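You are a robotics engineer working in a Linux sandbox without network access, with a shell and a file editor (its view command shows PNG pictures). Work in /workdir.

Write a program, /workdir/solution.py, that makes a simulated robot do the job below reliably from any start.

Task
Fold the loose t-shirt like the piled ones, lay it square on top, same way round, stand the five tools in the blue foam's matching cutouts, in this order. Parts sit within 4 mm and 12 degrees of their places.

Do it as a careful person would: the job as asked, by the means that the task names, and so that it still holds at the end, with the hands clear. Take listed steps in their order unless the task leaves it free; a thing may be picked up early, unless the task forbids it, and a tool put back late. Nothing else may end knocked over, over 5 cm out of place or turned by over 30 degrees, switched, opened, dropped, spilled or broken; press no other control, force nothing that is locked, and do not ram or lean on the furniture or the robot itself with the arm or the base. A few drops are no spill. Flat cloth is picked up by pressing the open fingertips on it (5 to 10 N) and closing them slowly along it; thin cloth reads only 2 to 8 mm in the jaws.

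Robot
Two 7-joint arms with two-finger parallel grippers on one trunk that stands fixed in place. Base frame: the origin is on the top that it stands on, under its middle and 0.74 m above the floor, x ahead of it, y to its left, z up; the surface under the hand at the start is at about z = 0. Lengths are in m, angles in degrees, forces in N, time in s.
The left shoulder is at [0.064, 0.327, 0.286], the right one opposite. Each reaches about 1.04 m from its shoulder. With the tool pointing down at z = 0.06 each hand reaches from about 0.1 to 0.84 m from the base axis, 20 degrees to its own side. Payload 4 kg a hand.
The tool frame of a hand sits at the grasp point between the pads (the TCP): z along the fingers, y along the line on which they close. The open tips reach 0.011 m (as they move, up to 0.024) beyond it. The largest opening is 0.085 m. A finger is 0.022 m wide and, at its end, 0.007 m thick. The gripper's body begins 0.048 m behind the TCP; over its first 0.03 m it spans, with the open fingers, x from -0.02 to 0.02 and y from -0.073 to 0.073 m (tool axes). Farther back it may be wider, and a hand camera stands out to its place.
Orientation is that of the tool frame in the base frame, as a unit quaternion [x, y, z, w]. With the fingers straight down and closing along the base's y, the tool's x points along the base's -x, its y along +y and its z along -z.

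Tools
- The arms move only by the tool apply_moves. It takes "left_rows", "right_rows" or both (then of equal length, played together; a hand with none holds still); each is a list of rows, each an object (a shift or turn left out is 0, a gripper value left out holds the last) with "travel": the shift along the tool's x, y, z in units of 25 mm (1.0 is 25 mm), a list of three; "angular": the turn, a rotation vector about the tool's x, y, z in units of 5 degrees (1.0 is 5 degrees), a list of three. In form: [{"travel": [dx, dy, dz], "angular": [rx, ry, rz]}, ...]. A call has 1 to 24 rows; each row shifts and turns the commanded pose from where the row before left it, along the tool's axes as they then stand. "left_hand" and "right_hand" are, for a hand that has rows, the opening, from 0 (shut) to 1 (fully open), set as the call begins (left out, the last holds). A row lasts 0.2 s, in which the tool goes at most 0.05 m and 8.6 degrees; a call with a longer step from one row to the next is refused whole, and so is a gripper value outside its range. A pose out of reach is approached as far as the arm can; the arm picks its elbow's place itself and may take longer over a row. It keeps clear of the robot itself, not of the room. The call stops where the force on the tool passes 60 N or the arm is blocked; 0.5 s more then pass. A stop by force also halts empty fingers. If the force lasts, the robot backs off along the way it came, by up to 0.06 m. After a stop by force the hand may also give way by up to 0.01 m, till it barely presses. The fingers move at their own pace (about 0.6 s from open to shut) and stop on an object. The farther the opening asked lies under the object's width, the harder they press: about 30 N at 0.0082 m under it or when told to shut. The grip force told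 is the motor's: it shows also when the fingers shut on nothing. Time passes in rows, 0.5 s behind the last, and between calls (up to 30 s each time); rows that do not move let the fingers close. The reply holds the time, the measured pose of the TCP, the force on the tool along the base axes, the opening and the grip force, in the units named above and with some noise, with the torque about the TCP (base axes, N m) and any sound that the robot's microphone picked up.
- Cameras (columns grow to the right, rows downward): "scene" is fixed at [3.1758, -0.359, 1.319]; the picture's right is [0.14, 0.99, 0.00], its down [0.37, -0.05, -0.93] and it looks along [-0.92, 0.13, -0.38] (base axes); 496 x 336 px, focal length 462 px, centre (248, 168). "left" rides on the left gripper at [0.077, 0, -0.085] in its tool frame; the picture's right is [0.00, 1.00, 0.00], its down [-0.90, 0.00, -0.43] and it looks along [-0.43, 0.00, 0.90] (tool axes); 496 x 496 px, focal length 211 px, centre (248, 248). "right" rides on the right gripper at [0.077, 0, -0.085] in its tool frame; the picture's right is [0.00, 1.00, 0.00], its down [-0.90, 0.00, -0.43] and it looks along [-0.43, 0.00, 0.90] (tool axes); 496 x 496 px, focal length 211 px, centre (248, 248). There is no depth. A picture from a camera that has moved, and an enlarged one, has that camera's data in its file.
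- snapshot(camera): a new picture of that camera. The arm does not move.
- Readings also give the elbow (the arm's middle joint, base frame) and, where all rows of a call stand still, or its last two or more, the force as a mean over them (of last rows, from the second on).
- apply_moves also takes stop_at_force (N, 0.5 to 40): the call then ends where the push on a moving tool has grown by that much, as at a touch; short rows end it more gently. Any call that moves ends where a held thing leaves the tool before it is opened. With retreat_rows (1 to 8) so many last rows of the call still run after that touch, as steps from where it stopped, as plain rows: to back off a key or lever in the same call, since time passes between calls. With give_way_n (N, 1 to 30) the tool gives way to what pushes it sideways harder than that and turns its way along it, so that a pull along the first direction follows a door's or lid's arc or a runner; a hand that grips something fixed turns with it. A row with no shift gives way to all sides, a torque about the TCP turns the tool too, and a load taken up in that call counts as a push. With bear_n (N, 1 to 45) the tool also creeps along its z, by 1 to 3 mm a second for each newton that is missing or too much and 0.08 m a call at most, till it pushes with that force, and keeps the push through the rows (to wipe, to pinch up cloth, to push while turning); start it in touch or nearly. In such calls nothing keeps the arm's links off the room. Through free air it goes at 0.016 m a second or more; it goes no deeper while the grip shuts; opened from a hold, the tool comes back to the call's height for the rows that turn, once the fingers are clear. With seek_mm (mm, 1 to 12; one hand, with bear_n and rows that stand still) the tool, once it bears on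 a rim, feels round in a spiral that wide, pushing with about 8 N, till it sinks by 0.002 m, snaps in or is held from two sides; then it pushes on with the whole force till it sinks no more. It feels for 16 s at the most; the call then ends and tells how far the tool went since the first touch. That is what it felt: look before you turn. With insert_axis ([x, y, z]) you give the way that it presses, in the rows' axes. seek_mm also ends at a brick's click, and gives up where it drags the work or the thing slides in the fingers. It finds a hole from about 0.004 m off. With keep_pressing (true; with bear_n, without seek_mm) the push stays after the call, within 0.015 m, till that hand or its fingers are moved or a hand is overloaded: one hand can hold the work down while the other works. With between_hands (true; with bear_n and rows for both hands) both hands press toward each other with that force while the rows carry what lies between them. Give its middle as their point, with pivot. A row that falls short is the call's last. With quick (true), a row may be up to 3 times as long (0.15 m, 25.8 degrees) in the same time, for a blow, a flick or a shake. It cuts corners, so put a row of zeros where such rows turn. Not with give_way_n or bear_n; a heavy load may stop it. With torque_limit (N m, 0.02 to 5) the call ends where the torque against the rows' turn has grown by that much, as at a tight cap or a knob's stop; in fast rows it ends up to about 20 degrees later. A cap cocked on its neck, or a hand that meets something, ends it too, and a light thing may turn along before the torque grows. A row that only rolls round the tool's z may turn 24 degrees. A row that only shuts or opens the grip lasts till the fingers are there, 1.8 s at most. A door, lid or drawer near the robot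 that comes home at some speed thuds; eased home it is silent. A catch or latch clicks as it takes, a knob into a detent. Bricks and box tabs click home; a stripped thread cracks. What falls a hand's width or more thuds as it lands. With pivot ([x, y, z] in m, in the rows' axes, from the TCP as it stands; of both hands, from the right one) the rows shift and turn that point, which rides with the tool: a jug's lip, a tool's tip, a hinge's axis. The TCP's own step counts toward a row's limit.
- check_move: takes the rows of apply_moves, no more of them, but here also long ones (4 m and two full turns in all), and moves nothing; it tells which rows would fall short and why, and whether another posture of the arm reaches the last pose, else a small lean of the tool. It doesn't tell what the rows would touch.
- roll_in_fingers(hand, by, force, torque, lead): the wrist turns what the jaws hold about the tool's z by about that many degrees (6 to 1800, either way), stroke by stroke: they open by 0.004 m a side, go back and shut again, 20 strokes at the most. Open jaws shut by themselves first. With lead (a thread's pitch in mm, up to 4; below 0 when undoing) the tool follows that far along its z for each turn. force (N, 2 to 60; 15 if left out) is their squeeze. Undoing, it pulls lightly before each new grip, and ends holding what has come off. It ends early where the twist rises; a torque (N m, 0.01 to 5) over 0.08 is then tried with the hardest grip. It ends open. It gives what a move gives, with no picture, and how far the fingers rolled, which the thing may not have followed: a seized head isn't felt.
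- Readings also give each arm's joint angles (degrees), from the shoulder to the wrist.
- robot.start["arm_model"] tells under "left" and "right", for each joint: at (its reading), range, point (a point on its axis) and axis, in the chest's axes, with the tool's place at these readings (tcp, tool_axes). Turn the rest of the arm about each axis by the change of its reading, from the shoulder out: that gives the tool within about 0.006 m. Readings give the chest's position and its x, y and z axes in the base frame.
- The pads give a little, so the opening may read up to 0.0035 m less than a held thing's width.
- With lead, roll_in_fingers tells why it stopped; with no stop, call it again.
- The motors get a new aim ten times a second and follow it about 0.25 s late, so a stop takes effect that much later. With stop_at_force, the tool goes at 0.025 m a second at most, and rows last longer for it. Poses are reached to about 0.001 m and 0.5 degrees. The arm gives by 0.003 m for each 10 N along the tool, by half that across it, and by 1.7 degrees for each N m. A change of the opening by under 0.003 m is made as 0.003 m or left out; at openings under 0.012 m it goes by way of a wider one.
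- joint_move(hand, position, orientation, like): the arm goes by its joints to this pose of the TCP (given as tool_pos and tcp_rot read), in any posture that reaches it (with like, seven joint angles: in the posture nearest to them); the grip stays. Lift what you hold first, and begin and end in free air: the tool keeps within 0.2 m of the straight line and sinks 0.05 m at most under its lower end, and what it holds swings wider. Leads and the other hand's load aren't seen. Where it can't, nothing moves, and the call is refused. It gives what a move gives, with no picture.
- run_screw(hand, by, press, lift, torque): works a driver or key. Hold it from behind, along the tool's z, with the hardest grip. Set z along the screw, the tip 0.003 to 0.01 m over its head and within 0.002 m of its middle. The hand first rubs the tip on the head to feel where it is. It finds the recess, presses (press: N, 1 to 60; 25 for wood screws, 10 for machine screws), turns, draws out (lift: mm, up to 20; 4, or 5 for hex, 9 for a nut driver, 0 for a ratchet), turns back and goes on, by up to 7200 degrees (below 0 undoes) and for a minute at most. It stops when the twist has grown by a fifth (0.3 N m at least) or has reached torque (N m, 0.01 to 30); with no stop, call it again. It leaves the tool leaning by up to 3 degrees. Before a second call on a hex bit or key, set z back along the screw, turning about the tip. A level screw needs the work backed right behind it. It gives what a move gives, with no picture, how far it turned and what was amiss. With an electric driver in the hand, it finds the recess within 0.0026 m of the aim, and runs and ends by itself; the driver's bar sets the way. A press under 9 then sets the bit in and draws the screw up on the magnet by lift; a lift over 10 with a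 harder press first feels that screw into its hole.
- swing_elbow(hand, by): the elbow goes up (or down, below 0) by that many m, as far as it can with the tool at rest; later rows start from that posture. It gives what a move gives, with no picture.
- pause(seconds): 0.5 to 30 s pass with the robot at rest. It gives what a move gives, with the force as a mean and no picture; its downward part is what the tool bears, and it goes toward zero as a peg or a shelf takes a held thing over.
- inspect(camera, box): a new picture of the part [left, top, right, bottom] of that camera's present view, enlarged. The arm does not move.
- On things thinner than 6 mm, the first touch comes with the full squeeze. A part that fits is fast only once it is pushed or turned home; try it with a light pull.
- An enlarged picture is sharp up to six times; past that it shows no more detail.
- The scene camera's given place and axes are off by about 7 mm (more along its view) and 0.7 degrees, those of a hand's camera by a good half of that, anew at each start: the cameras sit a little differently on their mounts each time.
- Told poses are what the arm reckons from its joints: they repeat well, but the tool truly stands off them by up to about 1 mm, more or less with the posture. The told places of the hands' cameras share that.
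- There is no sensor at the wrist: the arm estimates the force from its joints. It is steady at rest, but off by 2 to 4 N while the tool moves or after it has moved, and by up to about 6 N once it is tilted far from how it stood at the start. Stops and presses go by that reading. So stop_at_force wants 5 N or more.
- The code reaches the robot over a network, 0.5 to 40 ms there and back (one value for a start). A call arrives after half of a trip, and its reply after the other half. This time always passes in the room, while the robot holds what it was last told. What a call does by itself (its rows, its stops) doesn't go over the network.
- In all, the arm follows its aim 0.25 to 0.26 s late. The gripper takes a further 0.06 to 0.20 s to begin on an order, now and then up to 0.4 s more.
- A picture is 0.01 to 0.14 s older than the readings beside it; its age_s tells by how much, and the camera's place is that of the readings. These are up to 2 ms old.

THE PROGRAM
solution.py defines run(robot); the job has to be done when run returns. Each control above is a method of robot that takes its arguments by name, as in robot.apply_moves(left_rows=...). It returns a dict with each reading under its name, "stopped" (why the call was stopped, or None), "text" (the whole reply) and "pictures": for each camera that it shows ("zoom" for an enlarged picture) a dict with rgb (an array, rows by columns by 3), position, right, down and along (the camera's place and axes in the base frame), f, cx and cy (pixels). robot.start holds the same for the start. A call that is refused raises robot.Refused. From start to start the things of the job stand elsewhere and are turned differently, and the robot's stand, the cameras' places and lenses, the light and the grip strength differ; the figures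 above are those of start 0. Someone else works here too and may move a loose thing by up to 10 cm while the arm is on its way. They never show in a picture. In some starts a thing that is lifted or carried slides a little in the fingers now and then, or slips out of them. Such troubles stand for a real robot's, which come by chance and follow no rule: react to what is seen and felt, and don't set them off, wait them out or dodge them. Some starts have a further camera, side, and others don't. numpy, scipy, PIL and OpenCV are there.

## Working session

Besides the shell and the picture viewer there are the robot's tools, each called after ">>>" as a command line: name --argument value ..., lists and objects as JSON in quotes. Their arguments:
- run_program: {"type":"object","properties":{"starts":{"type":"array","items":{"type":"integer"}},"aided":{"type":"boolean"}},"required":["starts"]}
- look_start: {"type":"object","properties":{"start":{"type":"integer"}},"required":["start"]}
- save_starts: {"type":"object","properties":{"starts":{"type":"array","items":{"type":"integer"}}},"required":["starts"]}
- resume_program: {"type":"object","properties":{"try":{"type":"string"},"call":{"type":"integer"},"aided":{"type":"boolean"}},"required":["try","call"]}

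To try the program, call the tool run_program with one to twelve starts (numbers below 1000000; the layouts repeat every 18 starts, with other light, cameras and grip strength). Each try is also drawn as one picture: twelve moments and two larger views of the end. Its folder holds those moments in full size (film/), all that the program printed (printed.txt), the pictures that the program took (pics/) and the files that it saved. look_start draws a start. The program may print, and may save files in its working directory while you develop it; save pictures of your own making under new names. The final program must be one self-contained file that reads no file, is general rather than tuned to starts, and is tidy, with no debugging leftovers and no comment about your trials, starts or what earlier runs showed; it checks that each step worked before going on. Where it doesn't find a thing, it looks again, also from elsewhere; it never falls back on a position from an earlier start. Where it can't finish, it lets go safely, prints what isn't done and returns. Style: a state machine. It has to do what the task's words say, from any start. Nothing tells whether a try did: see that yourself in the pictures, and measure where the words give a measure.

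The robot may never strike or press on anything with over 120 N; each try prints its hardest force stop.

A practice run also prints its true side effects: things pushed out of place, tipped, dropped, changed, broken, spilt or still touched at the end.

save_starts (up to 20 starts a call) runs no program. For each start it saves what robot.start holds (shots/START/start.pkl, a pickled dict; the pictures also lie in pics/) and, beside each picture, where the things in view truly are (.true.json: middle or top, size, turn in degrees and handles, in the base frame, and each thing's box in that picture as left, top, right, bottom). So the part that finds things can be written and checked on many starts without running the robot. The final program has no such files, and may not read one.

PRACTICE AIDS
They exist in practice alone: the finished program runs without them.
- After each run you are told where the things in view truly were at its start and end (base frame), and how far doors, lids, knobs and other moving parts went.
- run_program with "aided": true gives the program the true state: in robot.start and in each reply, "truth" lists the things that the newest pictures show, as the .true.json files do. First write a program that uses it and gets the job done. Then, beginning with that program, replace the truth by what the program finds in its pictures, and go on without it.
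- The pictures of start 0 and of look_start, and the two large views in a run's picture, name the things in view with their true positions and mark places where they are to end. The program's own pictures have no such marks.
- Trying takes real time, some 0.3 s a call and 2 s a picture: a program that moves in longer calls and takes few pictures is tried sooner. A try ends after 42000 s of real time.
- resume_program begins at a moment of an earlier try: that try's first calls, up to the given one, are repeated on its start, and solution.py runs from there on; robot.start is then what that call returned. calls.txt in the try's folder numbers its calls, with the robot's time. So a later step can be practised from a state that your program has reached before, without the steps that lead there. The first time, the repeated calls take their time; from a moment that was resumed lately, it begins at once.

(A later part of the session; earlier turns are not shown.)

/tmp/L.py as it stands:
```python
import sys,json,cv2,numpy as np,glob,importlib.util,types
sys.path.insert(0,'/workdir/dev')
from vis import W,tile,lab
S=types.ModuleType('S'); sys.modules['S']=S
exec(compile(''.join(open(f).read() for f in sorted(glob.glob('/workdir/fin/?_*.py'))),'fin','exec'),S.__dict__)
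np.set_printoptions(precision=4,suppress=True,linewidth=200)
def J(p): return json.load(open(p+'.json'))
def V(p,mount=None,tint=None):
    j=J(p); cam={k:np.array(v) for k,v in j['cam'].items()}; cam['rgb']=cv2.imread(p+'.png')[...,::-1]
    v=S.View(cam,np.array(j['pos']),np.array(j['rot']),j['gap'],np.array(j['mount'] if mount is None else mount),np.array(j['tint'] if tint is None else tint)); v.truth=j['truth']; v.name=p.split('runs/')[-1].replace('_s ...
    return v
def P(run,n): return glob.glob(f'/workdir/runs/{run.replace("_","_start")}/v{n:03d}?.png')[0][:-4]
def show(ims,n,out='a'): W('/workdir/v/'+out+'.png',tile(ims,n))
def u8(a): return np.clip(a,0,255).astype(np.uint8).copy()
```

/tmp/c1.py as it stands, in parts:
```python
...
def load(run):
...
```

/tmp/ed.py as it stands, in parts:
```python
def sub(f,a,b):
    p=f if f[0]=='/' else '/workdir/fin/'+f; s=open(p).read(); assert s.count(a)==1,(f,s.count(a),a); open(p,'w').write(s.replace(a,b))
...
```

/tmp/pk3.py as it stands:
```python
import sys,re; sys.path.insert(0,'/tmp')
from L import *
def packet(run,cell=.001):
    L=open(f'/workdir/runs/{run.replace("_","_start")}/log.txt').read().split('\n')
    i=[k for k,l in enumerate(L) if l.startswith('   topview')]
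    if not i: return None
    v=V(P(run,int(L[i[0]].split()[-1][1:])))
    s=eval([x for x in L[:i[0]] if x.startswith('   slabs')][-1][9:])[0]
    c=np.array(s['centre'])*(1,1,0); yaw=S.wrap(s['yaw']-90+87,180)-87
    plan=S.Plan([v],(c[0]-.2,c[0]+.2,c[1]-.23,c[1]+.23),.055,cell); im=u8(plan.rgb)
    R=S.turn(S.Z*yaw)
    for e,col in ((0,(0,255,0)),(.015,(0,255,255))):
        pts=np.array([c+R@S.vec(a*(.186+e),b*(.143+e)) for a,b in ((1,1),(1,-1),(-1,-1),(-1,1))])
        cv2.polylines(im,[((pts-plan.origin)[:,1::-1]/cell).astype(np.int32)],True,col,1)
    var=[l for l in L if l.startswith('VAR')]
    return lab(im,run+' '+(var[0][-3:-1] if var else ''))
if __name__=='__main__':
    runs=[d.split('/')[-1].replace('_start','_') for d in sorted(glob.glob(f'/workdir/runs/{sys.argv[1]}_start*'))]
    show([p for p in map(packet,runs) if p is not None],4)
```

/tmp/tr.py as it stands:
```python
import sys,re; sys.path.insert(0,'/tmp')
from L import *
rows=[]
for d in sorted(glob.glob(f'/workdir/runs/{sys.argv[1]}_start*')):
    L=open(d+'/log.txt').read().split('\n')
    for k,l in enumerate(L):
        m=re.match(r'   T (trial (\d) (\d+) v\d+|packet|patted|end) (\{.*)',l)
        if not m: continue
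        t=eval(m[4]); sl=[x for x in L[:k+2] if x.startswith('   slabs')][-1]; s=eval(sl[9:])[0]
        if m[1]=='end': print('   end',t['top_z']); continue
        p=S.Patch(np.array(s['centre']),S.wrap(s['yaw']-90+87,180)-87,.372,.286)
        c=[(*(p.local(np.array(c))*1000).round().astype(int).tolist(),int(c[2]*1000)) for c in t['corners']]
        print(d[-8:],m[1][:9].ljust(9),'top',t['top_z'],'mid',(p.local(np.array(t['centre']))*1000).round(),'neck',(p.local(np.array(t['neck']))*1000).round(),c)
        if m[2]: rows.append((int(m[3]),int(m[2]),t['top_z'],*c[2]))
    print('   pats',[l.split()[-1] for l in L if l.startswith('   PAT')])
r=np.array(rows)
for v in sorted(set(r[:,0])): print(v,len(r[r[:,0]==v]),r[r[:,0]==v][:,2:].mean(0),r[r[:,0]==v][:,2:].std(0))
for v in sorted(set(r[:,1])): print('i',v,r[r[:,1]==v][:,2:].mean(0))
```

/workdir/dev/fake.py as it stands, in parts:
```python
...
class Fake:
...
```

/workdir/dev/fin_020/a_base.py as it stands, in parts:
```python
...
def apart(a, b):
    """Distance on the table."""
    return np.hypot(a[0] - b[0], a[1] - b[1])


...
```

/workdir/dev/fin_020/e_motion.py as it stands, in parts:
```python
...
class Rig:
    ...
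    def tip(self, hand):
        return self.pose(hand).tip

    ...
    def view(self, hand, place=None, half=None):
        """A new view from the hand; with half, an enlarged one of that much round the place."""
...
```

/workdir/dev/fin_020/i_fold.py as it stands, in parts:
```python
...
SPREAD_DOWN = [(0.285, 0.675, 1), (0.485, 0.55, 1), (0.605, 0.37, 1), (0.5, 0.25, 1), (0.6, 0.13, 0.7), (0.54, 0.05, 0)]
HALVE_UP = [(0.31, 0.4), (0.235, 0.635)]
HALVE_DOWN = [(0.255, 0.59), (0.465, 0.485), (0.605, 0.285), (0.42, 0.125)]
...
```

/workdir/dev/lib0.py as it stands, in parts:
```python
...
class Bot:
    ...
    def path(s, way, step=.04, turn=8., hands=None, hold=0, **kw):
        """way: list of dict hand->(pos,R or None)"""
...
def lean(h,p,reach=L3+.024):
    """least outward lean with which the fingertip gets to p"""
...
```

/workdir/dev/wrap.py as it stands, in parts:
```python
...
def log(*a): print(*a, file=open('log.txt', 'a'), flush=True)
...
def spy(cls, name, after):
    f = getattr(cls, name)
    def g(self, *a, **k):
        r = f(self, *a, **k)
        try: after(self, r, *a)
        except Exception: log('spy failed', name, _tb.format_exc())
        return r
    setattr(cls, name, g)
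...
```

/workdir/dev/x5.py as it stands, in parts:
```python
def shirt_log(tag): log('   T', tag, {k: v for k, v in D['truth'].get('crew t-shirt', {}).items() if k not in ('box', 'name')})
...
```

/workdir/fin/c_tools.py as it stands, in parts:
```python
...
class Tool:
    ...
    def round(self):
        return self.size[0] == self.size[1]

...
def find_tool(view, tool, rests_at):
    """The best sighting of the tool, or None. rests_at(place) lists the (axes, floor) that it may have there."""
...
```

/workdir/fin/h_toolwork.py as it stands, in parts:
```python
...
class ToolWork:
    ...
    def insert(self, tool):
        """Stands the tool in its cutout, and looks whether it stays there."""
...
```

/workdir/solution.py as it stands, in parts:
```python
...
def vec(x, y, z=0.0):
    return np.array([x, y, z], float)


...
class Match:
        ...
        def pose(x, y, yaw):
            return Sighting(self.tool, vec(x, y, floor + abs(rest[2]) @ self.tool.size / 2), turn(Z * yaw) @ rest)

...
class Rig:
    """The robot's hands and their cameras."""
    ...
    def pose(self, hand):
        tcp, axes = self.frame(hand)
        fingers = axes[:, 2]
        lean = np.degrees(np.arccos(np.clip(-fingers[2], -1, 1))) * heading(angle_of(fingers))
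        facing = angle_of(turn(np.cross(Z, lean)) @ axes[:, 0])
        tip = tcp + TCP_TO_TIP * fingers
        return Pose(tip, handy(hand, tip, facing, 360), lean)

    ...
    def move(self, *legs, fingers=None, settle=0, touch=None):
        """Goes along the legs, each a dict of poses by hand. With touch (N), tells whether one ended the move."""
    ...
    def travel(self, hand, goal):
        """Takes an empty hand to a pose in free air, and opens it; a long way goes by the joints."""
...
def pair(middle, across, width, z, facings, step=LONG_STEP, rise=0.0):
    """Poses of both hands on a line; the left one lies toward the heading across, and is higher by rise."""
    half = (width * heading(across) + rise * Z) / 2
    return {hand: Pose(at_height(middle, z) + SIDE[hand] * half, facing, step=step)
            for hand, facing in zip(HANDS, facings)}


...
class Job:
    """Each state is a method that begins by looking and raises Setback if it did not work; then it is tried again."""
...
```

```bash
cd /workdir; python3 - <<'EOF'
import pickle
s=pickle.load(open('shots/0/start.pkl','rb'))
print([j['range'] for j in s['arm_model']['left']['joints']] if 'joints' in s['arm_model']['left'] else s['arm_model']['left'])
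EOF
cat > /tmp/pl4.py <<'EOF'
import sys,re; sys.path.insert(0,'/tmp')
from L import *
O=types.ModuleType('O'); sys.modules['O']=O
exec(compile(''.join(open(f).read() for f in sorted(glob.glob('/workdir/dev/fin_020/?_*.py'))),'fin','exec'),O.__dict__)
seen=set(); n=0; diff=0
for d in sorted(glob.glob('/workdir/runs/01[89]_start*')+glob.glob('/workdir/runs/020_start*')):
    L=open(d+'/log.txt').read().split('\n')
    for l in L:
        m=re.match(r'   spot penlight v(\d+) ',l)
        if not m: continue
        p=glob.glob(f'{d}/v{int(m[1]):03d}?.json')[0][:-5]; j=J(p); t=[t for t in j['truth'] if 'penlight' in t['name']]
        if not t: continue
        t=t[0]; key=(d,tuple(np.round(j['pos'],2)),tuple(np.round(t['centre'],2)))
        if key in seen or t['centre'][2]<0: continue
        seen.add(key); v=V(p); o=[]; r=[]
        fl=.008 if t['tilt']<20 and t['centre'][2]>.041 else 0.0
        for M in (O,S):
            T=[x for x in M.TOOLS if x.name=='penlight'][0]
            s=M.find_tool(v,T,lambda p:([(np.eye(3),fl)] if fl else [])+[(r,.022 if fl else 0.) for r in T.rests] if S.apart(p,t['centre'])<.07 else [])
            r.append(s); o.append('None'.ljust(38) if not s else ('%s q%.2f %s'%(((s.centre-t['centre'])*1000)[:2].round(1),s.quality,'ST' if s.stands else '')).ljust(38))
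        n+=1
        if o[0]!=o[1]: print(d[14:].ljust(14),m[1],'z%.2f'%j['pos'][2],'tilt',t['tilt'],*o)
print(n)
EOF
time python3 /tmp/pl4.py
```

```text
{'at': [124.22, -32.84, 73.1, 97.13, 31.25, 93.01, 127.74], 'range': [[-175.0, 175.0], [-126.0, 126.0], [-175.0, 175.0], [2.0, 145.0], [-175.0, 175.0], [-117.0, 117.0], [-175.0, 175.0]], 'point': [[0.06, 0.33, -0.1283], [0.0644, 0.327, 0.0], [0.1339, 0.4177, 0.1768], [0.1936, 0.5089, 0.3569], [0.3165, 0.341, 0.371], [0.3811, 0.2572, 0.3765], [0.3808, 0.2571, 0.2091]], 'axis': [[0.0, 0.0, -1.0], [0.8269, -0.5623, 0.0], [0.305, 0.4484, 0.8402], [0.6924, 0.5013, -0.5189], [0.6109, -0.79, 0.0521], [0.7911, 0.6117, -0.0009], [-0.001, -0.0002, -1.0]], 'slides': [False, False, False, False, False, False, False], 'tcp': [0.3807, 0.2571, 0.067], 'tool_axes': [[-1.0, 0.0005, 0.001], [0.0005, 1.0, -0.0002], [-0.001, -0.0002, -1.0]]}
018_start9     195 z0.16 tilt 94 [4.2 5. ] q0.68                        [4.6 5.2] q0.66                       
018_start9     207 z0.16 tilt 94 [-9.4 -3.6] q0.51                      [-4.5 -3.3] q0.53                     
018_start9     284 z0.16 tilt 94 [-9.7 -2.2] q0.50                      [-3.8 -3.5] q0.53                     
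018_start9     302 z0.16 tilt 94 [0.3 4.1] q0.69                        [0.7 3.9] q0.76                       
019_start9     440 z0.16 tilt 94 [5.1 4.2] q0.64                        [4.4 4.3] q0.61                       
019_start9     453 z0.16 tilt 94 [-0.3 -1.7] q0.46                      [-0.3 -1.8] q0.54                     
019_start9     493 z0.16 tilt 94 [ 0.1 -2. ] q0.48                      [ 0.1 -2. ] q0.54                     
019_start9     561 z0.16 tilt 94 [0.6 3.6] q0.69                        [1.3 3.2] q0.74                       
019_start9     593 z0.27 tilt 95 [-1.9  2.2] q0.60                      [-0.6  2.8] q0.64                     
019_start9     596 z0.16 tilt 95 [-6.   4.5] q0.66                      [0.9 4.3] q0.69                       
020_start1010  059 z0.27 tilt 0 [ 0.2 -0.6] q0.82 ST                   [ 0.3 -0.4] q0.83 ST                  
020_start4     397 z0.17 tilt 94 [2.8 4.8] q0.66                        [3.  4.2] q0.68                       
020_start4     412 z0.16 tilt 94 [-0.7  0.6] q0.71                      [-0.5  0.2] q0.70                     
020_start9     379 z0.17 tilt 94 [3.8 4.4] q0.66                        [2.7 3.7] q0.62                       
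020_start9     482 z0.16 tilt 94 [-3.6  2.4] q0.65                      [-0.3  1.8] q0.77                     
020_start9     485 z0.27 tilt 94 [-3.  2.] q0.65                        [-1.6  2.1] q0.68                     
020_start9     491 z0.16 tilt 94 None                                   [-2.8 -2.6] q0.53                     
020_start9     496 z0.27 tilt 94 [-3.5 -2.7] q0.63                      [-2.6  0.1] q0.63                     
020_start9     501 z0.16 tilt 94 None                                   [-2.4 -3. ] q0.53                     
020_start9     504 z0.27 tilt 94 [-1.9  0.1] q0.65                      [-1.5 -0.2] q0.66                     
020_start9     507 z0.16 tilt 94 None                                   [-2.7 -3. ] q0.53                     
020_start9     577 z0.27 tilt 94 [-5.2 -0.1] q0.67                      [-1.8  1.6] q0.72                     
020_start9     668 z0.28 tilt 94 [-4.9 -6.6] q0.64                      [-2.1 -1.1] q0.64                     
020_start9     673 z0.16 tilt 94 None                                   [-2.7 -3.1] q0.51                     
186
real	0m27.336s
user	0m26.446s
sys	0m0.844s
```

```bash
cd /workdir; python3 - <<'EOF'
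import sys; sys.path.insert(0,'/tmp')
from ed import *
sub('i_fold.py',"HALVE_UP = [(0.31, 0.4), (0.235, 0.635)]","HALVE_UP = [(0.31, 0.4), (0.225, 0.69)]")
s=open('dev/x5.py').read()
s+='''
def _hang(self, r, *a):
    if D['state'] == 'halve' and self.rig.tip('left')[2] > .6:
        self.rig.view('left'); shirt_log('hang'); self.rig.view('right'); shirt_log('hang')
spy(Folding, 'drape', _hang)
'''
open('dev/x6.py','w').write(s)
EOF
python3 dev/mk2.py wrap.py x6.py; python3 dev/names.py; cat /tmp/dry4.py | head -30; timeout 500 python3 /tmp/dry4.py | tail -20
```

```text
undefined set()
unused {'stand_tools', 'pat_fold', 'retire', 'return_foam', 'clear_foam', 'return_pile', 'fetch_pile', 'survey', 'park_tools', 'check_fold'}
from L import *
import fake,os
os.makedirs('/tmp/dry',exist_ok=True); os.chdir('/tmp/dry')
M=types.ModuleType('M'); sys.modules['M']=M; exec(compile(open('/workdir/solution.py').read(),'sol','exec'),M.__dict__)
M.Rig.call=M._call; M.watch=lambda *a,**k:None
f=fake.Fake(7); job=M.Job(f); M.D['job']=job; rig,scene=job.rig,job.scene; M.variant(0)
rig.view=lambda *a,**k: None
M.Cloth.has_moved=lambda *a: False
rig.squeeze=lambda h: 20
L=open('/workdir/runs/017_start0/log.txt').read().split('\n')
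i=[k for k,l in enumerate(L) if l.startswith('STATE lay_on_pile')][-1]
n=int([l for l in L[i:] if l.startswith('   SHIRT')][0].split()[1][1:]); vs=[V(P('017_0',n-1)),V(P('017_0',n))]
def las(place):
    goals={h:M.Pose(M.at_height(place+.17*M.SIDE[h]*M.Y,.3),0) for h in M.HANDS}
    for h in M.HANDS: rig.travel(h,goals[h])
    scene.shirt=M.Cloth(vs,place,.005); return scene.shirt
scene.look_at_shirt=las
mv=rig.move
def move(*legs,**k):
    r=mv(*legs,**k); print(f.n,*[f"{h[0]} {rig.tip(h).round(3)} lean{rig.pose(h).lean[:2].round()} f{rig.pose(h).facing:.0f} q{f.q[h].round()}" for h in legs[-1]]); return r
rig.move=move
for c,yaw in (((.438,.488),-90),):
    print('---',c,yaw); scene.pile=M.Patch(M.vec(*c),yaw,.372,.286); job.folding.lay_on_pile()
M.D['truth']['crew t-shirt']={'top_z':0}
job.folding.pat()
print(f.t)
7 l [ 0.325 -0.159  0.16 ] lean[ 0. -0.] f-1 q[ 59.  39.  -5.  73.   3.  68. -63.]
   !! 8 {'foreL-upR': np.float64(0.017), 'wrL-upR': np.float64(0.017)}
8 l [ 0.325 -0.159  0.003] lean[ 0. -0.] f-1 q[ 60.  51.  -3.  82.   3.  47. -63.] r [ 0.538 -0.164  0.009] lean[-30.   1.] f174 q[ 14.  67.   1.  51.  -8.  91. 162.]
   !! 11 {'foreL-upR': np.float64(0.018), 'wrL-upR': np.float64(0.018)}
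11 l [0.3   0.283 0.59 ] lean[25. -5.] f-90 q[ 17. -19.   2.  67.   2. 106.  76.] r [0.3   0.057 0.595] lean[-0. 30.] f85 q[ 37.  10.  -8.  44. -20. 103.  32.]
12 l [0.308 0.566 0.59 ] lean[16. 15.] f-90 q[ 11.  -8.  41.  57.  10. 107. 126.] r [0.308 0.34  0.595] lean[24. 43.] f85 q[73. 27. -3. 34. 13. 71. 11.]
13 l [0.638 0.566 0.31 ] lean[3. 1.] f-90 q[-17.  45.  19.  34. -14.  99. 118.] r [0.638 0.34  0.316] lean[23. 39.] f85 q[44. 54. -5. 33. -8. 49. 42.]
14 l [0.321 0.566 0.054] lean[-0.  0.] f-90 q[-35.  27.  10. 123.  -9.  30. 141.] r [0.321 0.34  0.06 ] lean[ 0. 30.] f85 q[ 57.  52.  -9.  79. -16.  24.  37.]
16 l [0.321 0.566 0.174] lean[ 0. -0.] f-90 q[-33.  14.  11. 113.  -3.  54. 136.] r [0.321 0.34  0.18 ] lean[3. 8.] f85 q[71. 57.  8. 33. -7. 81. 19.]
17 r [ 0.38 -0.42  0.28] lean[ 0. -0.] f0 q[ 11.   4.  30. 103.  -2.  73.  19.]
18 l [0.553 0.323 0.125] lean[-0.  0.] f-0 q[ 11.  34.  16.  91. -10.  56.   8.]
19 l [0.553 0.323 0.058] lean[-0.  0.] f-0 q[  8.  40.  12.  95. -11.  46.   8.]
21 l [0.553 0.323 0.125] lean[0. 0.] f-0 q[ 7. 34. 10. 91. -6. 56.  5.]
22 l [0.563 0.368 0.125] lean[-0.  0.] f0 q[ 1. 35.  9. 88. -6. 57. 10.]
23 l [0.563 0.368 0.058] lean[-0.  0.] f0 q[-0. 41.  7. 92. -6. 47. 10.]
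25 l [0.563 0.368 0.125] lean[0. 0.] f0 q[-1. 35.  6. 88. -4. 57.  8.]
26 l [0.323 0.323 0.125] lean[ 0. -0.] f-0 q[  4.   9.   3. 132.  -1.  39.  -0.]
27 l [0.323 0.323 0.058] lean[ 0. -0.] f-0 q[  3.  20.   2. 138.  -2.  23.   1.]
29 l [0.323 0.323 0.125] lean[ 0. -0.] f-0 q[  3.   9.   2. 132.  -1.  39.  -1.]
62.0
```

```bash
cd /tmp; cat > /tmp/dry6.py <<'EOF'
from L import *
import fake,os
os.makedirs('/tmp/dry',exist_ok=True); os.chdir('/tmp/dry')
M=types.ModuleType('M'); sys.modules['M']=M; exec(compile(open('/workdir/solution.py').read(),'sol','exec'),M.__dict__)
M.Rig.call=M._call
f=fake.Fake(7); job=M.Job(f); M.D['job']=job; rig=job.rig
for h,p in M.pair(M.vec(.33,0),90,.37,.16,(-180,180)).items(): rig.travel(h,p)
for x,z in M.HALVE_UP+M.HALVE_DOWN:
    rig.move(M.pair(M.vec(x,-.015),90,.37,z,(-180,180),rise=.01)); print(*[f"{h[0]} {rig.tip(h).round(3)} lean{rig.pose(h).lean[:2].round()} f{rig.pose(h).facing:.0f} q{f.q[h].round()}" for h in M.HANDS])
EOF
python3 /tmp/dry6.py
```

```text
l [0.31  0.17  0.405] lean[0. 0.] f-180 q[ 31.  -2.  -1.  86.  -0.  96. 148.] r [ 0.31  -0.2    0.395] lean[0. 0.] f180 q[ 14.  -4. -12.  90.  -1.  94. 154.]
l [0.225 0.17  0.695] lean[ 30. -29.] f-180 q[ 34. -22.   0.  54.  -7. 106. 142.] r [ 0.225 -0.2    0.685] lean[31. 24.] f180 q[ 18. -23.   0.  53. -13. 111. 153.]
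l [0.255 0.17  0.595] lean[ 20. -16.] f-180 q[ 32. -18.  -2.  66.  -3. 106. 144.] r [ 0.255 -0.2    0.585] lean[21. 14.] f180 q[ 16. -20.  -5.  69.  -7. 107. 155.]
l [0.465 0.17  0.49 ] lean[ 7. -3.] f-180 q[ 26.  14.   7.  52.  -2. 106. 160.] r [ 0.465 -0.2    0.48 ] lean[6. 2.] f180 q[ 15.  14.  -4.  55.   1. 106. 162.]
l [0.605 0.17  0.29 ] lean[-0.  0.] f-180 q[ 19.  37.   5.  53.  -3.  90. 166.] r [ 0.605 -0.2    0.28 ] lean[-0. -0.] f180 q[ 12.  36.  -2.  57.   1.  88. 166.]
l [0.42 0.17 0.13] lean[0. 0.] f-180 q[ 25.  22.   2. 110.  -1.  48. 157.] r [ 0.42 -0.2   0.12] lean[-0. -0.] f180 q[ 18.  22.  -3. 112.   1.  45. 159.]
```

>>> run_program --starts '[0,1,15,1018,1024,4,7,1013,1014,9,1020,8]' --aided true

```text
start 0: the program ran to its end; ended at 816 s after 522 calls; force stops 0; side effects: none; picture: runs/021_start0/film.png
truly, at the start (base frame, m): crew t-shirt middle [0.321, 0.264, 0.014], its own corners (two of the hem, then the upper outer ends) [[0.545, 0.089, 0.002], [0.534, 0.462, 0.002], [0.201, 0.527, 0.009], [0.228, 0.046, 0.002]], the middle of its top edge [0.18, 0.267, 0.002], 43% lying open; earplug jar middle [0.512, -0.211, 0.029], turned -73.0 degrees; pocket tape middle [0.372, -0.279, 0.017], turned -153.0 degrees; pocket level middle [0.533, 0.0, 0.017], turned -116.0 degrees; lockout padlock middle [0.523, 0.572, 0.038], turned -47.0 degrees; penlight middle [0.568, 0.453, 0.036], turned -56.0 degrees; tool foam middle [0.31, -0.105, 0.011], turned 90.0 degrees
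truly, at the end (base frame, m): crew t-shirt middle [0.29, 0.722, 0.051], its own corners (two of the hem, then the upper outer ends) [[0.156, 0.677, 0.043], [0.16, 0.761, 0.041], [0.253, 0.674, 0.04], [0.224, 0.764, 0.048]], the middle of its top edge [0.113, 0.708, 0.041], 28% lying open; earplug jar middle [0.275, -0.161, 0.037], turned -48.0 degrees; pocket tape middle [0.277, -0.06, 0.025], turned -90.0 degrees; pocket level middle [0.355, -0.071, 0.025], turned -90.0 degrees; lockout padlock middle [0.354, -0.166, 0.046], turned -90.0 degrees; penlight middle [0.318, -0.118, 0.044], turned -170.0 degrees; folded crew t-shirt middle [0.271, 0.721, 0.029], turned 95.0 degrees; folded crew t-shirt middle [0.261, 0.718, 0.009], turned 93.0 degrees; tool foam middle [0.31, -0.106, 0.011], turned 90.0 degrees
stand_tools: the fingers came down on something at the level
Done.

start 1: the program ran to its end; ended at 849 s after 523 calls; force stops 0; side effects: none; picture: runs/021_start1/film.png
truly, at the start (base frame, m): crew t-shirt middle [0.29, 0.254, 0.014], its own corners (two of the hem, then the upper outer ends) [[0.511, 0.074, 0.002], [0.508, 0.447, 0.002], [0.176, 0.519, 0.009], [0.19, 0.04, 0.002]], the middle of its top edge [0.15, 0.26, 0.002], 43% lying open; earplug jar middle [0.517, 0.015, 0.029], turned 106.0 degrees; pocket tape middle [0.437, -0.173, 0.017], turned -29.0 degrees; pocket level middle [0.53, -0.127, 0.017], turned 63.0 degrees; lockout padlock middle [0.52, 0.694, 0.038], turned 84.0 degrees; penlight middle [0.449, 0.565, 0.036], turned -87.0 degrees; tool foam middle [0.31, -0.105, 0.011], turned 90.0 degrees; folded crew t-shirt middle [0.184, 0.75, 0.029], turned 107.0 degrees; folded crew t-shirt middle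 [0.18, 0.757, 0.009], turned 105.0 degrees
truly, at the end (base frame, m): crew t-shirt middle [0.197, 0.755, 0.052], its own corners (two of the hem, then the upper outer ends) [[0.095, 0.645, 0.05], [0.091, 0.734, 0.041], [0.141, 0.741, 0.049], [0.12, 0.764, 0.064]], the middle of its top edge [0.027, 0.706, 0.042], 29% lying open; earplug jar middle [0.277, -0.161, 0.037], turned 77.0 degrees; pocket tape middle [0.28, -0.061, 0.025], turned 90.0 degrees; pocket level middle [0.357, -0.069, 0.025], turned 90.0 degrees; lockout padlock middle [0.357, -0.165, 0.046], turned -90.0 degrees; penlight middle [0.319, -0.118, 0.044], turned -145.0 degrees; folded crew t-shirt middle [0.183, 0.746, 0.029], turned 109.0 degrees; folded crew t-shirt middle [0.175, 0.75, 0.009], turned 107.0 degrees; tool foam middle [0.311, -0.105, 0.011], turned 90.0 degrees
stand_tools: the padlock does not go into its cutout
Done.

start 15: the program ran to its end; ended at 772 s after 469 calls; force stops 0; side effects: none; picture: runs/021_start15/film.png
truly, at the start (base frame, m): crew t-shirt middle [0.321, 0.264, 0.014], its own corners (two of the hem, then the upper outer ends) [[0.545, 0.089, 0.002], [0.534, 0.462, 0.002], [0.201, 0.527, 0.009], [0.228, 0.046, 0.002]], the middle of its top edge [0.18, 0.267, 0.002], 43% lying open; earplug jar middle [0.478, 0.037, 0.029], turned 25.0 degrees; pocket tape middle [0.433, -0.186, 0.017], turned 179.0 degrees; pocket level middle [0.511, -0.125, 0.017], turned 100.0 degrees; lockout padlock middle [0.56, 0.813, 0.038], turned -114.0 degrees; penlight middle [0.461, 0.478, 0.036], turned 6.0 degrees; tool foam middle [0.31, -0.105, 0.011], turned 90.0 degrees
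truly, at the end (base frame, m): crew t-shirt middle [0.287, 0.742, 0.051], its own corners (two of the hem, then the upper outer ends) [[0.168, 0.689, 0.041], [0.159, 0.746, 0.041], [0.247, 0.685, 0.04], [0.314, 0.664, 0.055]], the middle of its top edge [0.105, 0.704, 0.042], 30% lying open; earplug jar middle [0.275, -0.16, 0.037], turned -7.0 degrees; pocket tape middle [0.279, -0.06, 0.025], turned -90.0 degrees; pocket level middle [0.356, -0.072, 0.025], turned 90.0 degrees; lockout padlock middle [0.354, -0.166, 0.046], turned 90.0 degrees; penlight middle [0.318, -0.117, 0.044], turned -94.0 degrees; folded crew t-shirt middle [0.266, 0.739, 0.029], turned 105.0 degrees; folded crew t-shirt middle [0.258, 0.739, 0.009], turned 103.0 degrees; tool foam middle [0.31, -0.105, 0.011], turned 90.0 degrees
Done.

start 1018: the program ran to its end; ended at 739 s after 454 calls; force stops 0; side effects: none; picture: runs/021_start1018/film.png
truly, at the start (base frame, m): crew t-shirt middle [0.321, 0.264, 0.014], its own corners (two of the hem, then the upper outer ends) [[0.545, 0.089, 0.002], [0.534, 0.462, 0.002], [0.201, 0.527, 0.009], [0.228, 0.046, 0.002]], the middle of its top edge [0.18, 0.267, 0.002], 43% lying open; earplug jar middle [0.517, -0.093, 0.029], turned 143.0 degrees; pocket tape middle [0.397, -0.273, 0.017], turned 151.0 degrees; pocket level middle [0.489, 0.001, 0.017], turned -153.0 degrees; lockout padlock middle [0.515, 0.566, 0.038], turned -92.0 degrees; penlight middle [0.533, 0.641, 0.036], turned -175.0 degrees; tool foam middle [0.31, -0.105, 0.011], turned 90.0 degrees; folded crew t-shirt middle [0.253, 0.724, 0.029], turned 94.0 degrees; folded crew t-shirt middle [0.248, 0.728, 0.009], turned 92.0 degrees
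truly, at the end (base frame, m): crew t-shirt middle [0.273, 0.708, 0.05], its own corners (two of the hem, then the upper outer ends) [[0.139, 0.688, 0.044], [0.152, 0.783, 0.044], [0.229, 0.677, 0.04], [0.212, 0.765, 0.052]], the middle of its top edge [0.09, 0.713, 0.041], 30% lying open; earplug jar middle [0.275, -0.16, 0.037], turned 155.0 degrees; pocket tape middle [0.277, -0.059, 0.025], turned -90.0 degrees; pocket level middle [0.355, -0.069, 0.025], turned -90.0 degrees; lockout padlock middle [0.356, -0.165, 0.046], turned 90.0 degrees; penlight middle [0.317, -0.117, 0.044], turned 148.0 degrees; folded crew t-shirt middle [0.249, 0.706, 0.029], turned 88.0 degrees; folded crew t-shirt middle [0.238, 0.715, 0.009], turned 87.0 degrees; tool foam middle [0.31, -0.105, 0.011], turned 90.0 degrees
Done.

start 1024: the program ran to its end; ended at 777 s after 475 calls; force stops 0; side effects: none; picture: runs/021_start1024/film.png
truly, at the start (base frame, m): crew t-shirt middle [0.351, 0.252, 0.014], its own corners (two of the hem, then the upper outer ends) [[0.584, 0.09, 0.002], [0.554, 0.461, 0.002], [0.218, 0.509, 0.009], [0.267, 0.032, 0.002]], the middle of its top edge [0.21, 0.248, 0.002], 43% lying open; earplug jar middle [0.455, -0.073, 0.029], turned 69.0 degrees; pocket tape middle [0.448, -0.221, 0.017], turned -55.0 degrees; pocket level middle [0.543, -0.119, 0.017], turned -142.0 degrees; lockout padlock middle [0.528, 0.726, 0.038], turned -74.0 degrees; penlight middle [0.546, 0.612, 0.036], turned -75.0 degrees; tool foam middle [0.31, -0.105, 0.011], turned 90.0 degrees; folded crew t-shirt middle [0.284, 0.709, 0.029], turned 90.0 degrees
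truly, at the end (base frame, m): crew t-shirt middle [0.296, 0.708, 0.05], its own corners (two of the hem, then the upper outer ends) [[0.174, 0.645, 0.051], [0.179, 0.721, 0.041], [0.243, 0.658, 0.042], [0.232, 0.744, 0.056]], the middle of its top edge [0.117, 0.712, 0.041], 29% lying open; earplug jar middle [0.276, -0.159, 0.037], turned 75.0 degrees; pocket tape middle [0.278, -0.06, 0.025], turned 90.0 degrees; pocket level middle [0.355, -0.071, 0.025], turned -90.0 degrees; lockout padlock middle [0.354, -0.166, 0.046], turned 90.0 degrees; penlight middle [0.317, -0.116, 0.044], turned -116.0 degrees; folded crew t-shirt middle [0.277, 0.707, 0.029], turned 91.0 degrees; tool foam middle [0.31, -0.105, 0.011], turned 90.0 degrees
Done.

start 4: the program ran to its end; ended at 792 s after 495 calls; force stops 0; side effects: none; picture: runs/021_start4/film.png
truly, at the start (base frame, m): crew t-shirt middle [0.334, 0.236, 0.014], its own corners (two of the hem, then the upper outer ends) [[0.556, 0.059, 0.002], [0.55, 0.432, 0.002], [0.218, 0.501, 0.009], [0.237, 0.022, 0.002]], the middle of its top edge [0.194, 0.242, 0.002], 43% lying open; earplug jar middle [0.51, -0.178, 0.029], turned -92.0 degrees; pocket tape middle [0.521, 0.01, 0.017], turned 177.0 degrees; pocket level middle [0.471, -0.103, 0.017], turned 10.0 degrees; lockout padlock middle [0.549, 0.55, 0.038], turned -110.0 degrees; penlight middle [0.516, 0.757, 0.036], turned -87.0 degrees; tool foam middle [0.31, -0.105, 0.011], turned 90.0 degrees; folded crew t-shirt middle [0.25, 0.735, 0.029], turned 78.0 degrees; folded crew t-shirt middle [0.248, 0.741, 0.009], turned 75.0 degrees
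truly, at the end (base frame, m): crew t-shirt middle [0.263, 0.716, 0.052], its own corners (two of the hem, then the upper outer ends) [[0.166, 0.631, 0.06], [0.151, 0.777, 0.041], [0.221, 0.729, 0.04], [0.244, 0.64, 0.047]], the middle of its top edge [0.088, 0.774, 0.041], 30% lying open; earplug jar middle [0.279, -0.16, 0.037], turned -71.0 degrees; pocket tape middle [0.28, -0.06, 0.025], turned -89.0 degrees; pocket level middle [0.356, -0.07, 0.025], turned 91.0 degrees; lockout padlock middle [0.357, -0.165, 0.046], turned 91.0 degrees; penlight middle [0.318, -0.117, 0.044], turned 82.0 degrees; folded crew t-shirt middle [0.245, 0.729, 0.029], turned 76.0 degrees; folded crew t-shirt middle [0.238, 0.735, 0.009], turned 74.0 degrees; tool foam middle [0.312, -0.105, 0.011], turned 90.0 degrees
Done.

start 7: the program ran to its end; ended at 983 s after 639 calls; force stops 0; side effects: none; picture: runs/021_start7/film.png
truly, at the start (base frame, m): crew t-shirt middle [0.296, 0.257, 0.014], its own corners (two of the hem, then the upper outer ends) [[0.525, 0.089, 0.002], [0.504, 0.461, 0.002], [0.17, 0.517, 0.009], [0.207, 0.039, 0.002]], the middle of its top edge [0.155, 0.257, 0.002], 42% lying open; earplug jar middle [0.428, -0.117, 0.029], turned 90.0 degrees; pocket tape middle [0.445, -0.213, 0.017], turned 85.0 degrees; pocket level middle [0.538, -0.21, 0.017], turned 75.0 degrees; lockout padlock middle [0.491, 0.652, 0.038], turned -177.0 degrees; penlight middle [0.526, 0.58, 0.036], turned -131.0 degrees; tool foam middle [0.31, -0.105, 0.011], turned 90.0 degrees
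truly, at the end (base frame, m): crew t-shirt middle [0.202, 0.741, 0.051], its own corners (two of the hem, then the upper outer ends) [[0.044, 0.726, 0.041], [0.092, 0.793, 0.041], [0.14, 0.708, 0.04], [0.197, 0.649, 0.047]], the middle of its top edge [0.028, 0.791, 0.041], 29% lying open; earplug jar middle [0.276, -0.162, 0.037], turned -127.0 degrees; pocket tape middle [0.278, -0.062, 0.025], turned 90.0 degrees; pocket level middle [0.355, -0.072, 0.025], turned 90.0 degrees; lockout padlock middle [0.356, -0.167, 0.046], turned -90.0 degrees; penlight middle [0.317, -0.117, 0.044], turned -175.0 degrees; folded crew t-shirt middle [0.184, 0.746, 0.029], turned 78.0 degrees; folded crew t-shirt middle [0.177, 0.755, 0.009], turned 77.0 degrees; tool foam middle [0.311, -0.107, 0.011], turned 90.0 degrees
park_tools: stopped in row 16 (right hand): the held thing left the tool; the commanded pose is now the measured one
stand_tools: the penlight does not go into its cutout
stand_tools: stopped in row 10 (left hand): the held thing left the tool; the commanded pose is now the measured one
stand_tools: the padlock is not in the fingers
stand_tools: stopped in row 19 (right hand): the held thing left the tool; the commanded pose is now the measured one
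stand_tools: stopped in row 10 (right hand): the held thing left the tool; the commanded pose is now the measured one
Done.

start 1013: the program ran to its end; ended at 802 s after 505 calls; force stops 0; side effects: none; picture: runs/021_start1013/film.png
truly, at the start (base frame, m): crew t-shirt middle [0.321, 0.264, 0.014], its own corners (two of the hem, then the upper outer ends) [[0.545, 0.089, 0.002], [0.534, 0.462, 0.002], [0.201, 0.527, 0.009], [0.228, 0.046, 0.002]], the middle of its top edge [0.18, 0.267, 0.002], 43% lying open; earplug jar middle [0.509, 0.046, 0.029], turned 165.0 degrees; pocket tape middle [0.434, -0.096, 0.017], turned 10.0 degrees; pocket level middle [0.535, -0.142, 0.017], turned -92.0 degrees; lockout padlock middle [0.512, 0.694, 0.038], turned 173.0 degrees; penlight middle [0.485, 0.744, 0.036], turned 33.0 degrees; folded crew t-shirt middle [0.194, 0.744, 0.029], turned 90.0 degrees; folded crew t-shirt middle [0.188, 0.752, 0.009], turned 87.0 degrees; tool foam middle [0.31, -0.105, 0.011], turned 90.0 degrees
truly, at the end (base frame, m): crew t-shirt middle [0.213, 0.737, 0.051], its own corners (two of the hem, then the upper outer ends) [[0.074, 0.709, 0.05], [0.102, 0.774, 0.041], [0.158, 0.734, 0.042], [0.144, 0.787, 0.06]], the middle of its top edge [0.029, 0.744, 0.041], 29% lying open; earplug jar middle [0.277, -0.16, 0.037], turned 113.0 degrees; pocket tape middle [0.277, -0.061, 0.025], turned 90.0 degrees; pocket level middle [0.355, -0.071, 0.025], turned -90.0 degrees; lockout padlock middle [0.355, -0.168, 0.046], turned 90.0 degrees; penlight middle [0.317, -0.118, 0.044], turned 160.0 degrees; folded crew t-shirt middle [0.193, 0.733, 0.029], turned 88.0 degrees; folded crew t-shirt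 middle [0.182, 0.744, 0.009], turned 86.0 degrees; tool foam middle [0.31, -0.107, 0.011], turned 90.0 degrees
stand_tools: the padlock does not go into its cutout
Done.

start 1014: the program ran to its end; ended at 837 s after 502 calls; force stops 0; side effects: none; picture: runs/021_start1014/film.png
truly, at the start (base frame, m): crew t-shirt middle [0.312, 0.27, 0.014], its own corners (two of the hem, then the upper outer ends) [[0.533, 0.091, 0.002], [0.529, 0.463, 0.002], [0.197, 0.535, 0.009], [0.213, 0.056, 0.002]], the middle of its top edge [0.171, 0.276, 0.002], 43% lying open; earplug jar middle [0.503, 0.014, 0.029], turned 85.0 degrees; pocket tape middle [0.472, -0.237, 0.017], turned -17.0 degrees; pocket level middle [0.507, -0.106, 0.017], turned -113.0 degrees; lockout padlock middle [0.527, 0.767, 0.038], turned 115.0 degrees; penlight middle [0.504, 0.633, 0.036], turned 178.0 degrees; tool foam middle [0.31, -0.105, 0.011], turned 90.0 degrees
truly, at the end (base frame, m): crew t-shirt middle [0.262, 0.725, 0.053], its own corners (two of the hem, then the upper outer ends) [[0.132, 0.717, 0.043], [0.145, 0.806, 0.041], [0.211, 0.744, 0.048], [0.266, 0.66, 0.064]], the middle of its top edge [0.104, 0.763, 0.043], 27% lying open; earplug jar middle [0.275, -0.158, 0.037], turned 86.0 degrees; pocket tape middle [0.277, -0.058, 0.025], turned 90.0 degrees; pocket level middle [0.355, -0.069, 0.025], turned -90.0 degrees; lockout padlock middle [0.353, -0.165, 0.046], turned -90.0 degrees; penlight middle [0.316, -0.117, 0.044], turned 143.0 degrees; folded crew t-shirt middle [0.244, 0.735, 0.029], turned 80.0 degrees; tool foam middle [0.31, -0.104, 0.011], turned 90.0 degrees
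stand_tools: stopped in row 6 (right hand): the held thing left the tool; the commanded pose is now the measured one
Done.

start 9: the program ran to its end; ended at 824 s after 510 calls; force stops 0; side effects: none; picture: runs/021_start9/film.png
truly, at the start (base frame, m): crew t-shirt middle [0.355, 0.238, 0.014], its own corners (two of the hem, then the upper outer ends) [[0.583, 0.068, 0.002], [0.564, 0.44, 0.002], [0.23, 0.498, 0.009], [0.264, 0.02, 0.002]], the middle of its top edge [0.214, 0.239, 0.002], 43% lying open; earplug jar middle [0.466, -0.135, 0.029], turned -81.0 degrees; pocket tape middle [0.436, 0.02, 0.017], turned 53.0 degrees; pocket level middle [0.556, -0.048, 0.017], turned 32.0 degrees; lockout padlock middle [0.437, 0.489, 0.038], turned -10.0 degrees; penlight middle [0.566, 0.612, 0.036], turned -45.0 degrees; tool foam middle [0.31, -0.105, 0.011], turned 90.0 degrees
truly, at the end (base frame, m): crew t-shirt middle [0.297, 0.751, 0.05], its own corners (two of the hem, then the upper outer ends) [[0.219, 0.632, 0.053], [0.172, 0.765, 0.041], [0.256, 0.7, 0.04], [0.235, 0.784, 0.049]], the middle of its top edge [0.119, 0.74, 0.041], 29% lying open; earplug jar middle [0.277, -0.159, 0.037], turned -68.0 degrees; pocket tape middle [0.279, -0.06, 0.025], turned 90.0 degrees; pocket level middle [0.355, -0.069, 0.025], turned 91.0 degrees; lockout padlock middle [0.355, -0.165, 0.046], turned -90.0 degrees; penlight middle [0.319, -0.116, 0.044], turned 135.0 degrees; folded crew t-shirt middle [0.278, 0.751, 0.029], turned 98.0 degrees; folded crew t-shirt middle [0.268, 0.744, 0.009], turned 96.0 degrees; tool foam middle [0.31, -0.105, 0.011], turned 90.0 degrees
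park_tools: stopped in row 17 (right hand): the held thing left the tool; the commanded pose is now the measured one
Done.

start 1020: the program ran to its end; ended at 756 s after 462 calls; force stops 0; side effects: none; picture: runs/021_start1020/film.png
truly, at the start (base frame, m): crew t-shirt middle [0.321, 0.264, 0.014], its own corners (two of the hem, then the upper outer ends) [[0.545, 0.089, 0.002], [0.534, 0.462, 0.002], [0.201, 0.527, 0.009], [0.228, 0.046, 0.002]], the middle of its top edge [0.18, 0.267, 0.002], 43% lying open; earplug jar middle [0.525, -0.104, 0.029], turned -5.0 degrees; pocket tape middle [0.464, -0.256, 0.017], turned -128.0 degrees; pocket level middle [0.519, -0.001, 0.017], turned 126.0 degrees; lockout padlock middle [0.538, 0.781, 0.038], turned -79.0 degrees; penlight middle [0.541, 0.595, 0.036], turned -167.0 degrees; tool foam middle [0.31, -0.105, 0.011], turned 90.0 degrees; folded crew t-shirt middle [0.237, 0.742, 0.029], turned 95.0 degrees; folded crew t-shirt middle [0.232, 0.744, 0.009], turned 92.0 degrees
truly, at the end (base frame, m): crew t-shirt middle [0.25, 0.73, 0.051], its own corners (two of the hem, then the upper outer ends) [[0.104, 0.69, 0.041], [0.128, 0.753, 0.041], [0.2, 0.677, 0.04], [0.195, 0.783, 0.051]], the middle of its top edge [0.072, 0.736, 0.041], 28% lying open; earplug jar middle [0.276, -0.159, 0.037], turned 7.0 degrees; pocket tape middle [0.278, -0.059, 0.025], turned -90.0 degrees; pocket level middle [0.354, -0.069, 0.025], turned -90.0 degrees; lockout padlock middle [0.355, -0.165, 0.046], turned 90.0 degrees; penlight middle [0.32, -0.117, 0.044], turned 155.0 degrees; folded crew t-shirt middle [0.233, 0.731, 0.029], turned 90.0 degrees; folded crew t-shirt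 middle [0.223, 0.735, 0.009], turned 90.0 degrees; tool foam middle [0.31, -0.104, 0.011], turned 90.0 degrees
Done.

start 8: the program ran to its end; ended at 795 s after 484 calls; force stops 0; side effects: none; picture: runs/021_start8/film.png
truly, at the start (base frame, m): crew t-shirt middle [0.297, 0.247, 0.014], its own corners (two of the hem, then the upper outer ends) [[0.524, 0.075, 0.002], [0.509, 0.447, 0.002], [0.175, 0.509, 0.009], [0.205, 0.03, 0.002]], the middle of its top edge [0.157, 0.249, 0.002], 42% lying open; earplug jar middle [0.502, -0.027, 0.029], turned 12.0 degrees; pocket tape middle [0.494, -0.192, 0.017], turned 167.0 degrees; pocket level middle [0.502, 0.041, 0.017], turned -17.0 degrees; lockout padlock middle [0.536, 0.744, 0.038], turned 67.0 degrees; penlight middle [0.535, 0.644, 0.036], turned 132.0 degrees; tool foam middle [0.31, -0.105, 0.011], turned 90.0 degrees
truly, at the end (base frame, m): crew t-shirt middle [0.235, 0.753, 0.05], its own corners (two of the hem, then the upper outer ends) [[0.087, 0.717, 0.051], [0.113, 0.795, 0.041], [0.188, 0.707, 0.04], [0.179, 0.808, 0.049]], the middle of its top edge [0.055, 0.762, 0.042], 29% lying open; earplug jar middle [0.274, -0.16, 0.037], turned -4.0 degrees; pocket tape middle [0.276, -0.06, 0.025], turned -91.0 degrees; pocket level middle [0.353, -0.07, 0.025], turned 89.0 degrees; lockout padlock middle [0.354, -0.167, 0.046], turned -90.0 degrees; penlight middle [0.315, -0.119, 0.044], turned 89.0 degrees; folded crew t-shirt middle [0.216, 0.752, 0.029], turned 87.0 degrees; folded crew t-shirt middle [0.205, 0.762, 0.009], turned 85.0 degrees; tool foam middle [0.308, -0.105, 0.011], turned 90.0 degrees
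stand_tools: the padlock does not go into its cutout
Done.
```

```bash
cd /workdir; python3 /tmp/hl.py 021; grep -h "T hang" runs/021_start*/log.txt | sed -e "s/.*own_corners': \[\(.\{50\}\).*/\1/" | uniq; python3 /tmp/tr.py 021 | grep patted; python3 /tmp/pk3.py 021
```

```text
021_0     hem seen [0.263 0.248 0.251] true [0.285, 0.275] end 0.264 0.247 collar 0.187 end-collar 0.069 len 0.364 fold 0.551 gaps ['2.4', 'f29.8', '3.6', 'f29.5']
021_1     hem seen [0.272 0.269 0.282] true [0.311, 0.293] end 0.257 0.27 collar 0.203 end-collar 0.060 len 0.364 fold 0.567 gaps ['3.7', 'f21.9', '3.7', 'f21.9']
021_1013  hem seen [0.276 0.267 0.274] true [0.307, 0.337] end 0.263 0.26 collar 0.193 end-collar 0.069 len 0.364 fold 0.557 gaps ['4.2', 'f22.2', '3.4', 'f22.7']
021_1014  hem seen [0.27  0.258 0.257] true [0.319, 0.295] end 0.264 0.247 collar 0.188 end-collar 0.067 len 0.359 fold 0.547 gaps ['2.3', 'f33.3', '4.4', 'f5.1']
021_1018  hem seen [0.272 0.261 0.266] true [0.303, 0.279] end 0.258 0.251 collar 0.189 end-collar 0.066 len 0.371 fold 0.560 gaps ['2.4', 'f37.9', '3.2', 'f37.3']
021_1020  hem seen [0.262 0.257 0.265] true [0.298, 0.295] end 0.253 0.257 collar 0.187 end-collar 0.068 len 0.372 fold 0.559 gaps ['4.5', 'f3.2', '3.6', 'f23.5']
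021_1024  hem seen [0.281 0.277 0.279] true [0.331, 0.293] end 0.268 0.264 collar 0.2 end-collar 0.066 len 0.365 fold 0.565 gaps ['4.1', 'f22.9', '3.7', 'f22.9']
021_15    hem seen [0.265 0.264 0.269] true [0.292, 0.272] end 0.252 0.258 collar 0.19 end-collar 0.065 len 0.375 fold 0.565 gaps ['3.6', 'f20.3', '3.6', 'f19.8']
021_4     hem seen [0.279 0.279 0.298] true [0.353, 0.298] end 0.263 0.286 collar 0.208 end-collar 0.067 len 0.360 fold 0.568 gaps ['3.6', 'f35.6', '3.2', 'f35.7']
021_7     hem seen [0.275 0.266 0.272] true [0.31, 0.292] end 0.262 0.258 collar 0.193 end-collar 0.067 len 0.369 fold 0.562 gaps ['3.6', 'f29.1', '3.3', 'f28.9']
021_8     hem seen [0.27  0.254 0.263] true [0.322, 0.305] end 0.26 0.25 collar 0.187 end-collar 0.068 len 0.364 fold 0.551 gaps ['3.7', 'f32.5', '3.7', 'f32.5']
021_9     hem seen [0.285 0.278 0.284] true [0.332, 0.317] end 0.271 0.27 collar 0.203 end-collar 0.067 len 0.361 fold 0.564 gaps ['4.0', 'f12.1', '4.0', 'f11.6']
[0.3, -0.244, 0.113], [0.235, 0.175, 0.097], [0.19
[0.309, -0.245, 0.113], [0.244, 0.175, 0.096], [0.
[0.331, -0.221, 0.11], [0.298, 0.183, 0.108], [0.2
[0.341, -0.218, 0.111], [0.305, 0.185, 0.108], [0.
[0.312, -0.223, 0.108], [0.284, 0.181, 0.107], [0.
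[0.324, -0.223, 0.109], [0.297, 0.18, 0.108], [0.1
[0.312, -0.228, 0.094], [0.28, 0.184, 0.105], [0.2
[0.322, -0.232, 0.095], [0.291, 0.184, 0.106], [0.
[0.316, -0.244, 0.11], [0.238, 0.178, 0.109], [0.2
[0.322, -0.244, 0.11], [0.244, 0.177, 0.108], [0.2
[0.287, -0.228, 0.094], [0.272, 0.198, 0.09], [0.2
[0.292, -0.232, 0.094], [0.281, 0.198, 0.09], [0.2
[0.337, -0.201, 0.114], [0.31, 0.198, 0.11], [0.22
[0.34, -0.203, 0.114], [0.316, 0.201, 0.111], [0.2
[0.286, -0.26, 0.113], [0.269, 0.188, 0.089], [0.2
[0.293, -0.261, 0.113], [0.279, 0.189, 0.09], [0.2
[0.34, -0.167, 0.123], [0.304, 0.175, 0.104], [0.2
[0.343, -0.162, 0.124], [0.317, 0.177, 0.105], [0.
[0.31, -0.205, 0.107], [0.274, 0.202, 0.106], [0.2
[0.322, -0.204, 0.109], [0.29, 0.201, 0.107], [0.2
[0.322, -0.192, 0.106], [0.316, 0.162, 0.101], [0.
[0.33, -0.193, 0.107], [0.326, 0.162, 0.103], [0.2
[0.307, -0.147, 0.112], [0.306, 0.144, 0.113], [0.
[0.314, -0.153, 0.112], [0.313, 0.15, 0.113], [0.2
1_start0 patted    top 0.085 mid [19. -1.] neck [-158.   -0.] [(-155, -135, 55), (174, -134, 49), (169, 127, 62), (-131, 142, 53)]
1_start1 patted    top 0.078 mid [17.  3.] neck [-160.   10.] [(-153, -129, 57), (169, -136, 52), (182, 142, 54), (-154, 133, 53)]
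tart1013 patted    top 0.073 mid [20.  4.] neck [-164.    4.] [(-153, -139, 50), (180, -127, 48), (180, 136, 65), (-153, 136, 48)]
tart1014 patted    top 0.086 mid [20. -6.] neck [-142.   -1.] [(-144, -136, 59), (166, -138, 57), (163, 128, 61), (-134, 138, 56)]
tart1018 patted    top 0.086 mid [23.  3.] neck [-161.   -0.] [(-159, -137, 44), (187, -131, 53), (178, 130, 60), (-138, 148, 46)]
tart1020 patted    top 0.074 mid [17. -0.] neck [-161.    5.] [(-149, -136, 55), (172, -137, 52), (164, 131, 51), (-156, 125, 60)]
tart1024 patted    top 0.072 mid [19. -0.] neck [-160.    7.] [(-146, -145, 41), (166, -139, 54), (178, 135, 49), (-149, 139, 53)]
_start15 patted    top 0.074 mid [21. -3.] neck [-165.    7.] [(-152, -141, 45), (188, -127, 56), (189, 133, 54), (-159, 136, 57)]
1_start4 patted    top 0.086 mid [ 22. -10.] neck [-162.    6.] [(-146, -134, 61), (177, -134, 59), (184, 144, 44), (-153, 132, 49)]
1_start7 patted    top 0.077 mid [19. -1.] neck [-162.   12.] [(-151, -134, 56), (176, -127, 64), (180, 129, 49), (-155, 139, 59)]
1_start8 patted    top 0.084 mid [19.  1.] neck [-161.    2.] [(-150, -138, 51), (180, -135, 52), (173, 114, 77), (-147, 146, 51)]
1_start9 patted    top 0.077 mid [20. -3.] neck [-158.   12.] [(-147, -144, 59), (163, -141, 55), (181, 128, 54), (-143, 147, 55)]Traceback (most recent call last):
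  File "/tmp/tr.py", line 17, in <module>
    for v in sorted(set(r[:,0])): print(v,len(r[r[:,0]==v]),r[r[:,0]==v][:,2:].mean(0),r[r[:,0]==v][:,2:].std(0))
                        ~^^^^^
IndexError: too many indices for array: array is 1-dimensional, but 2 were indexed
```

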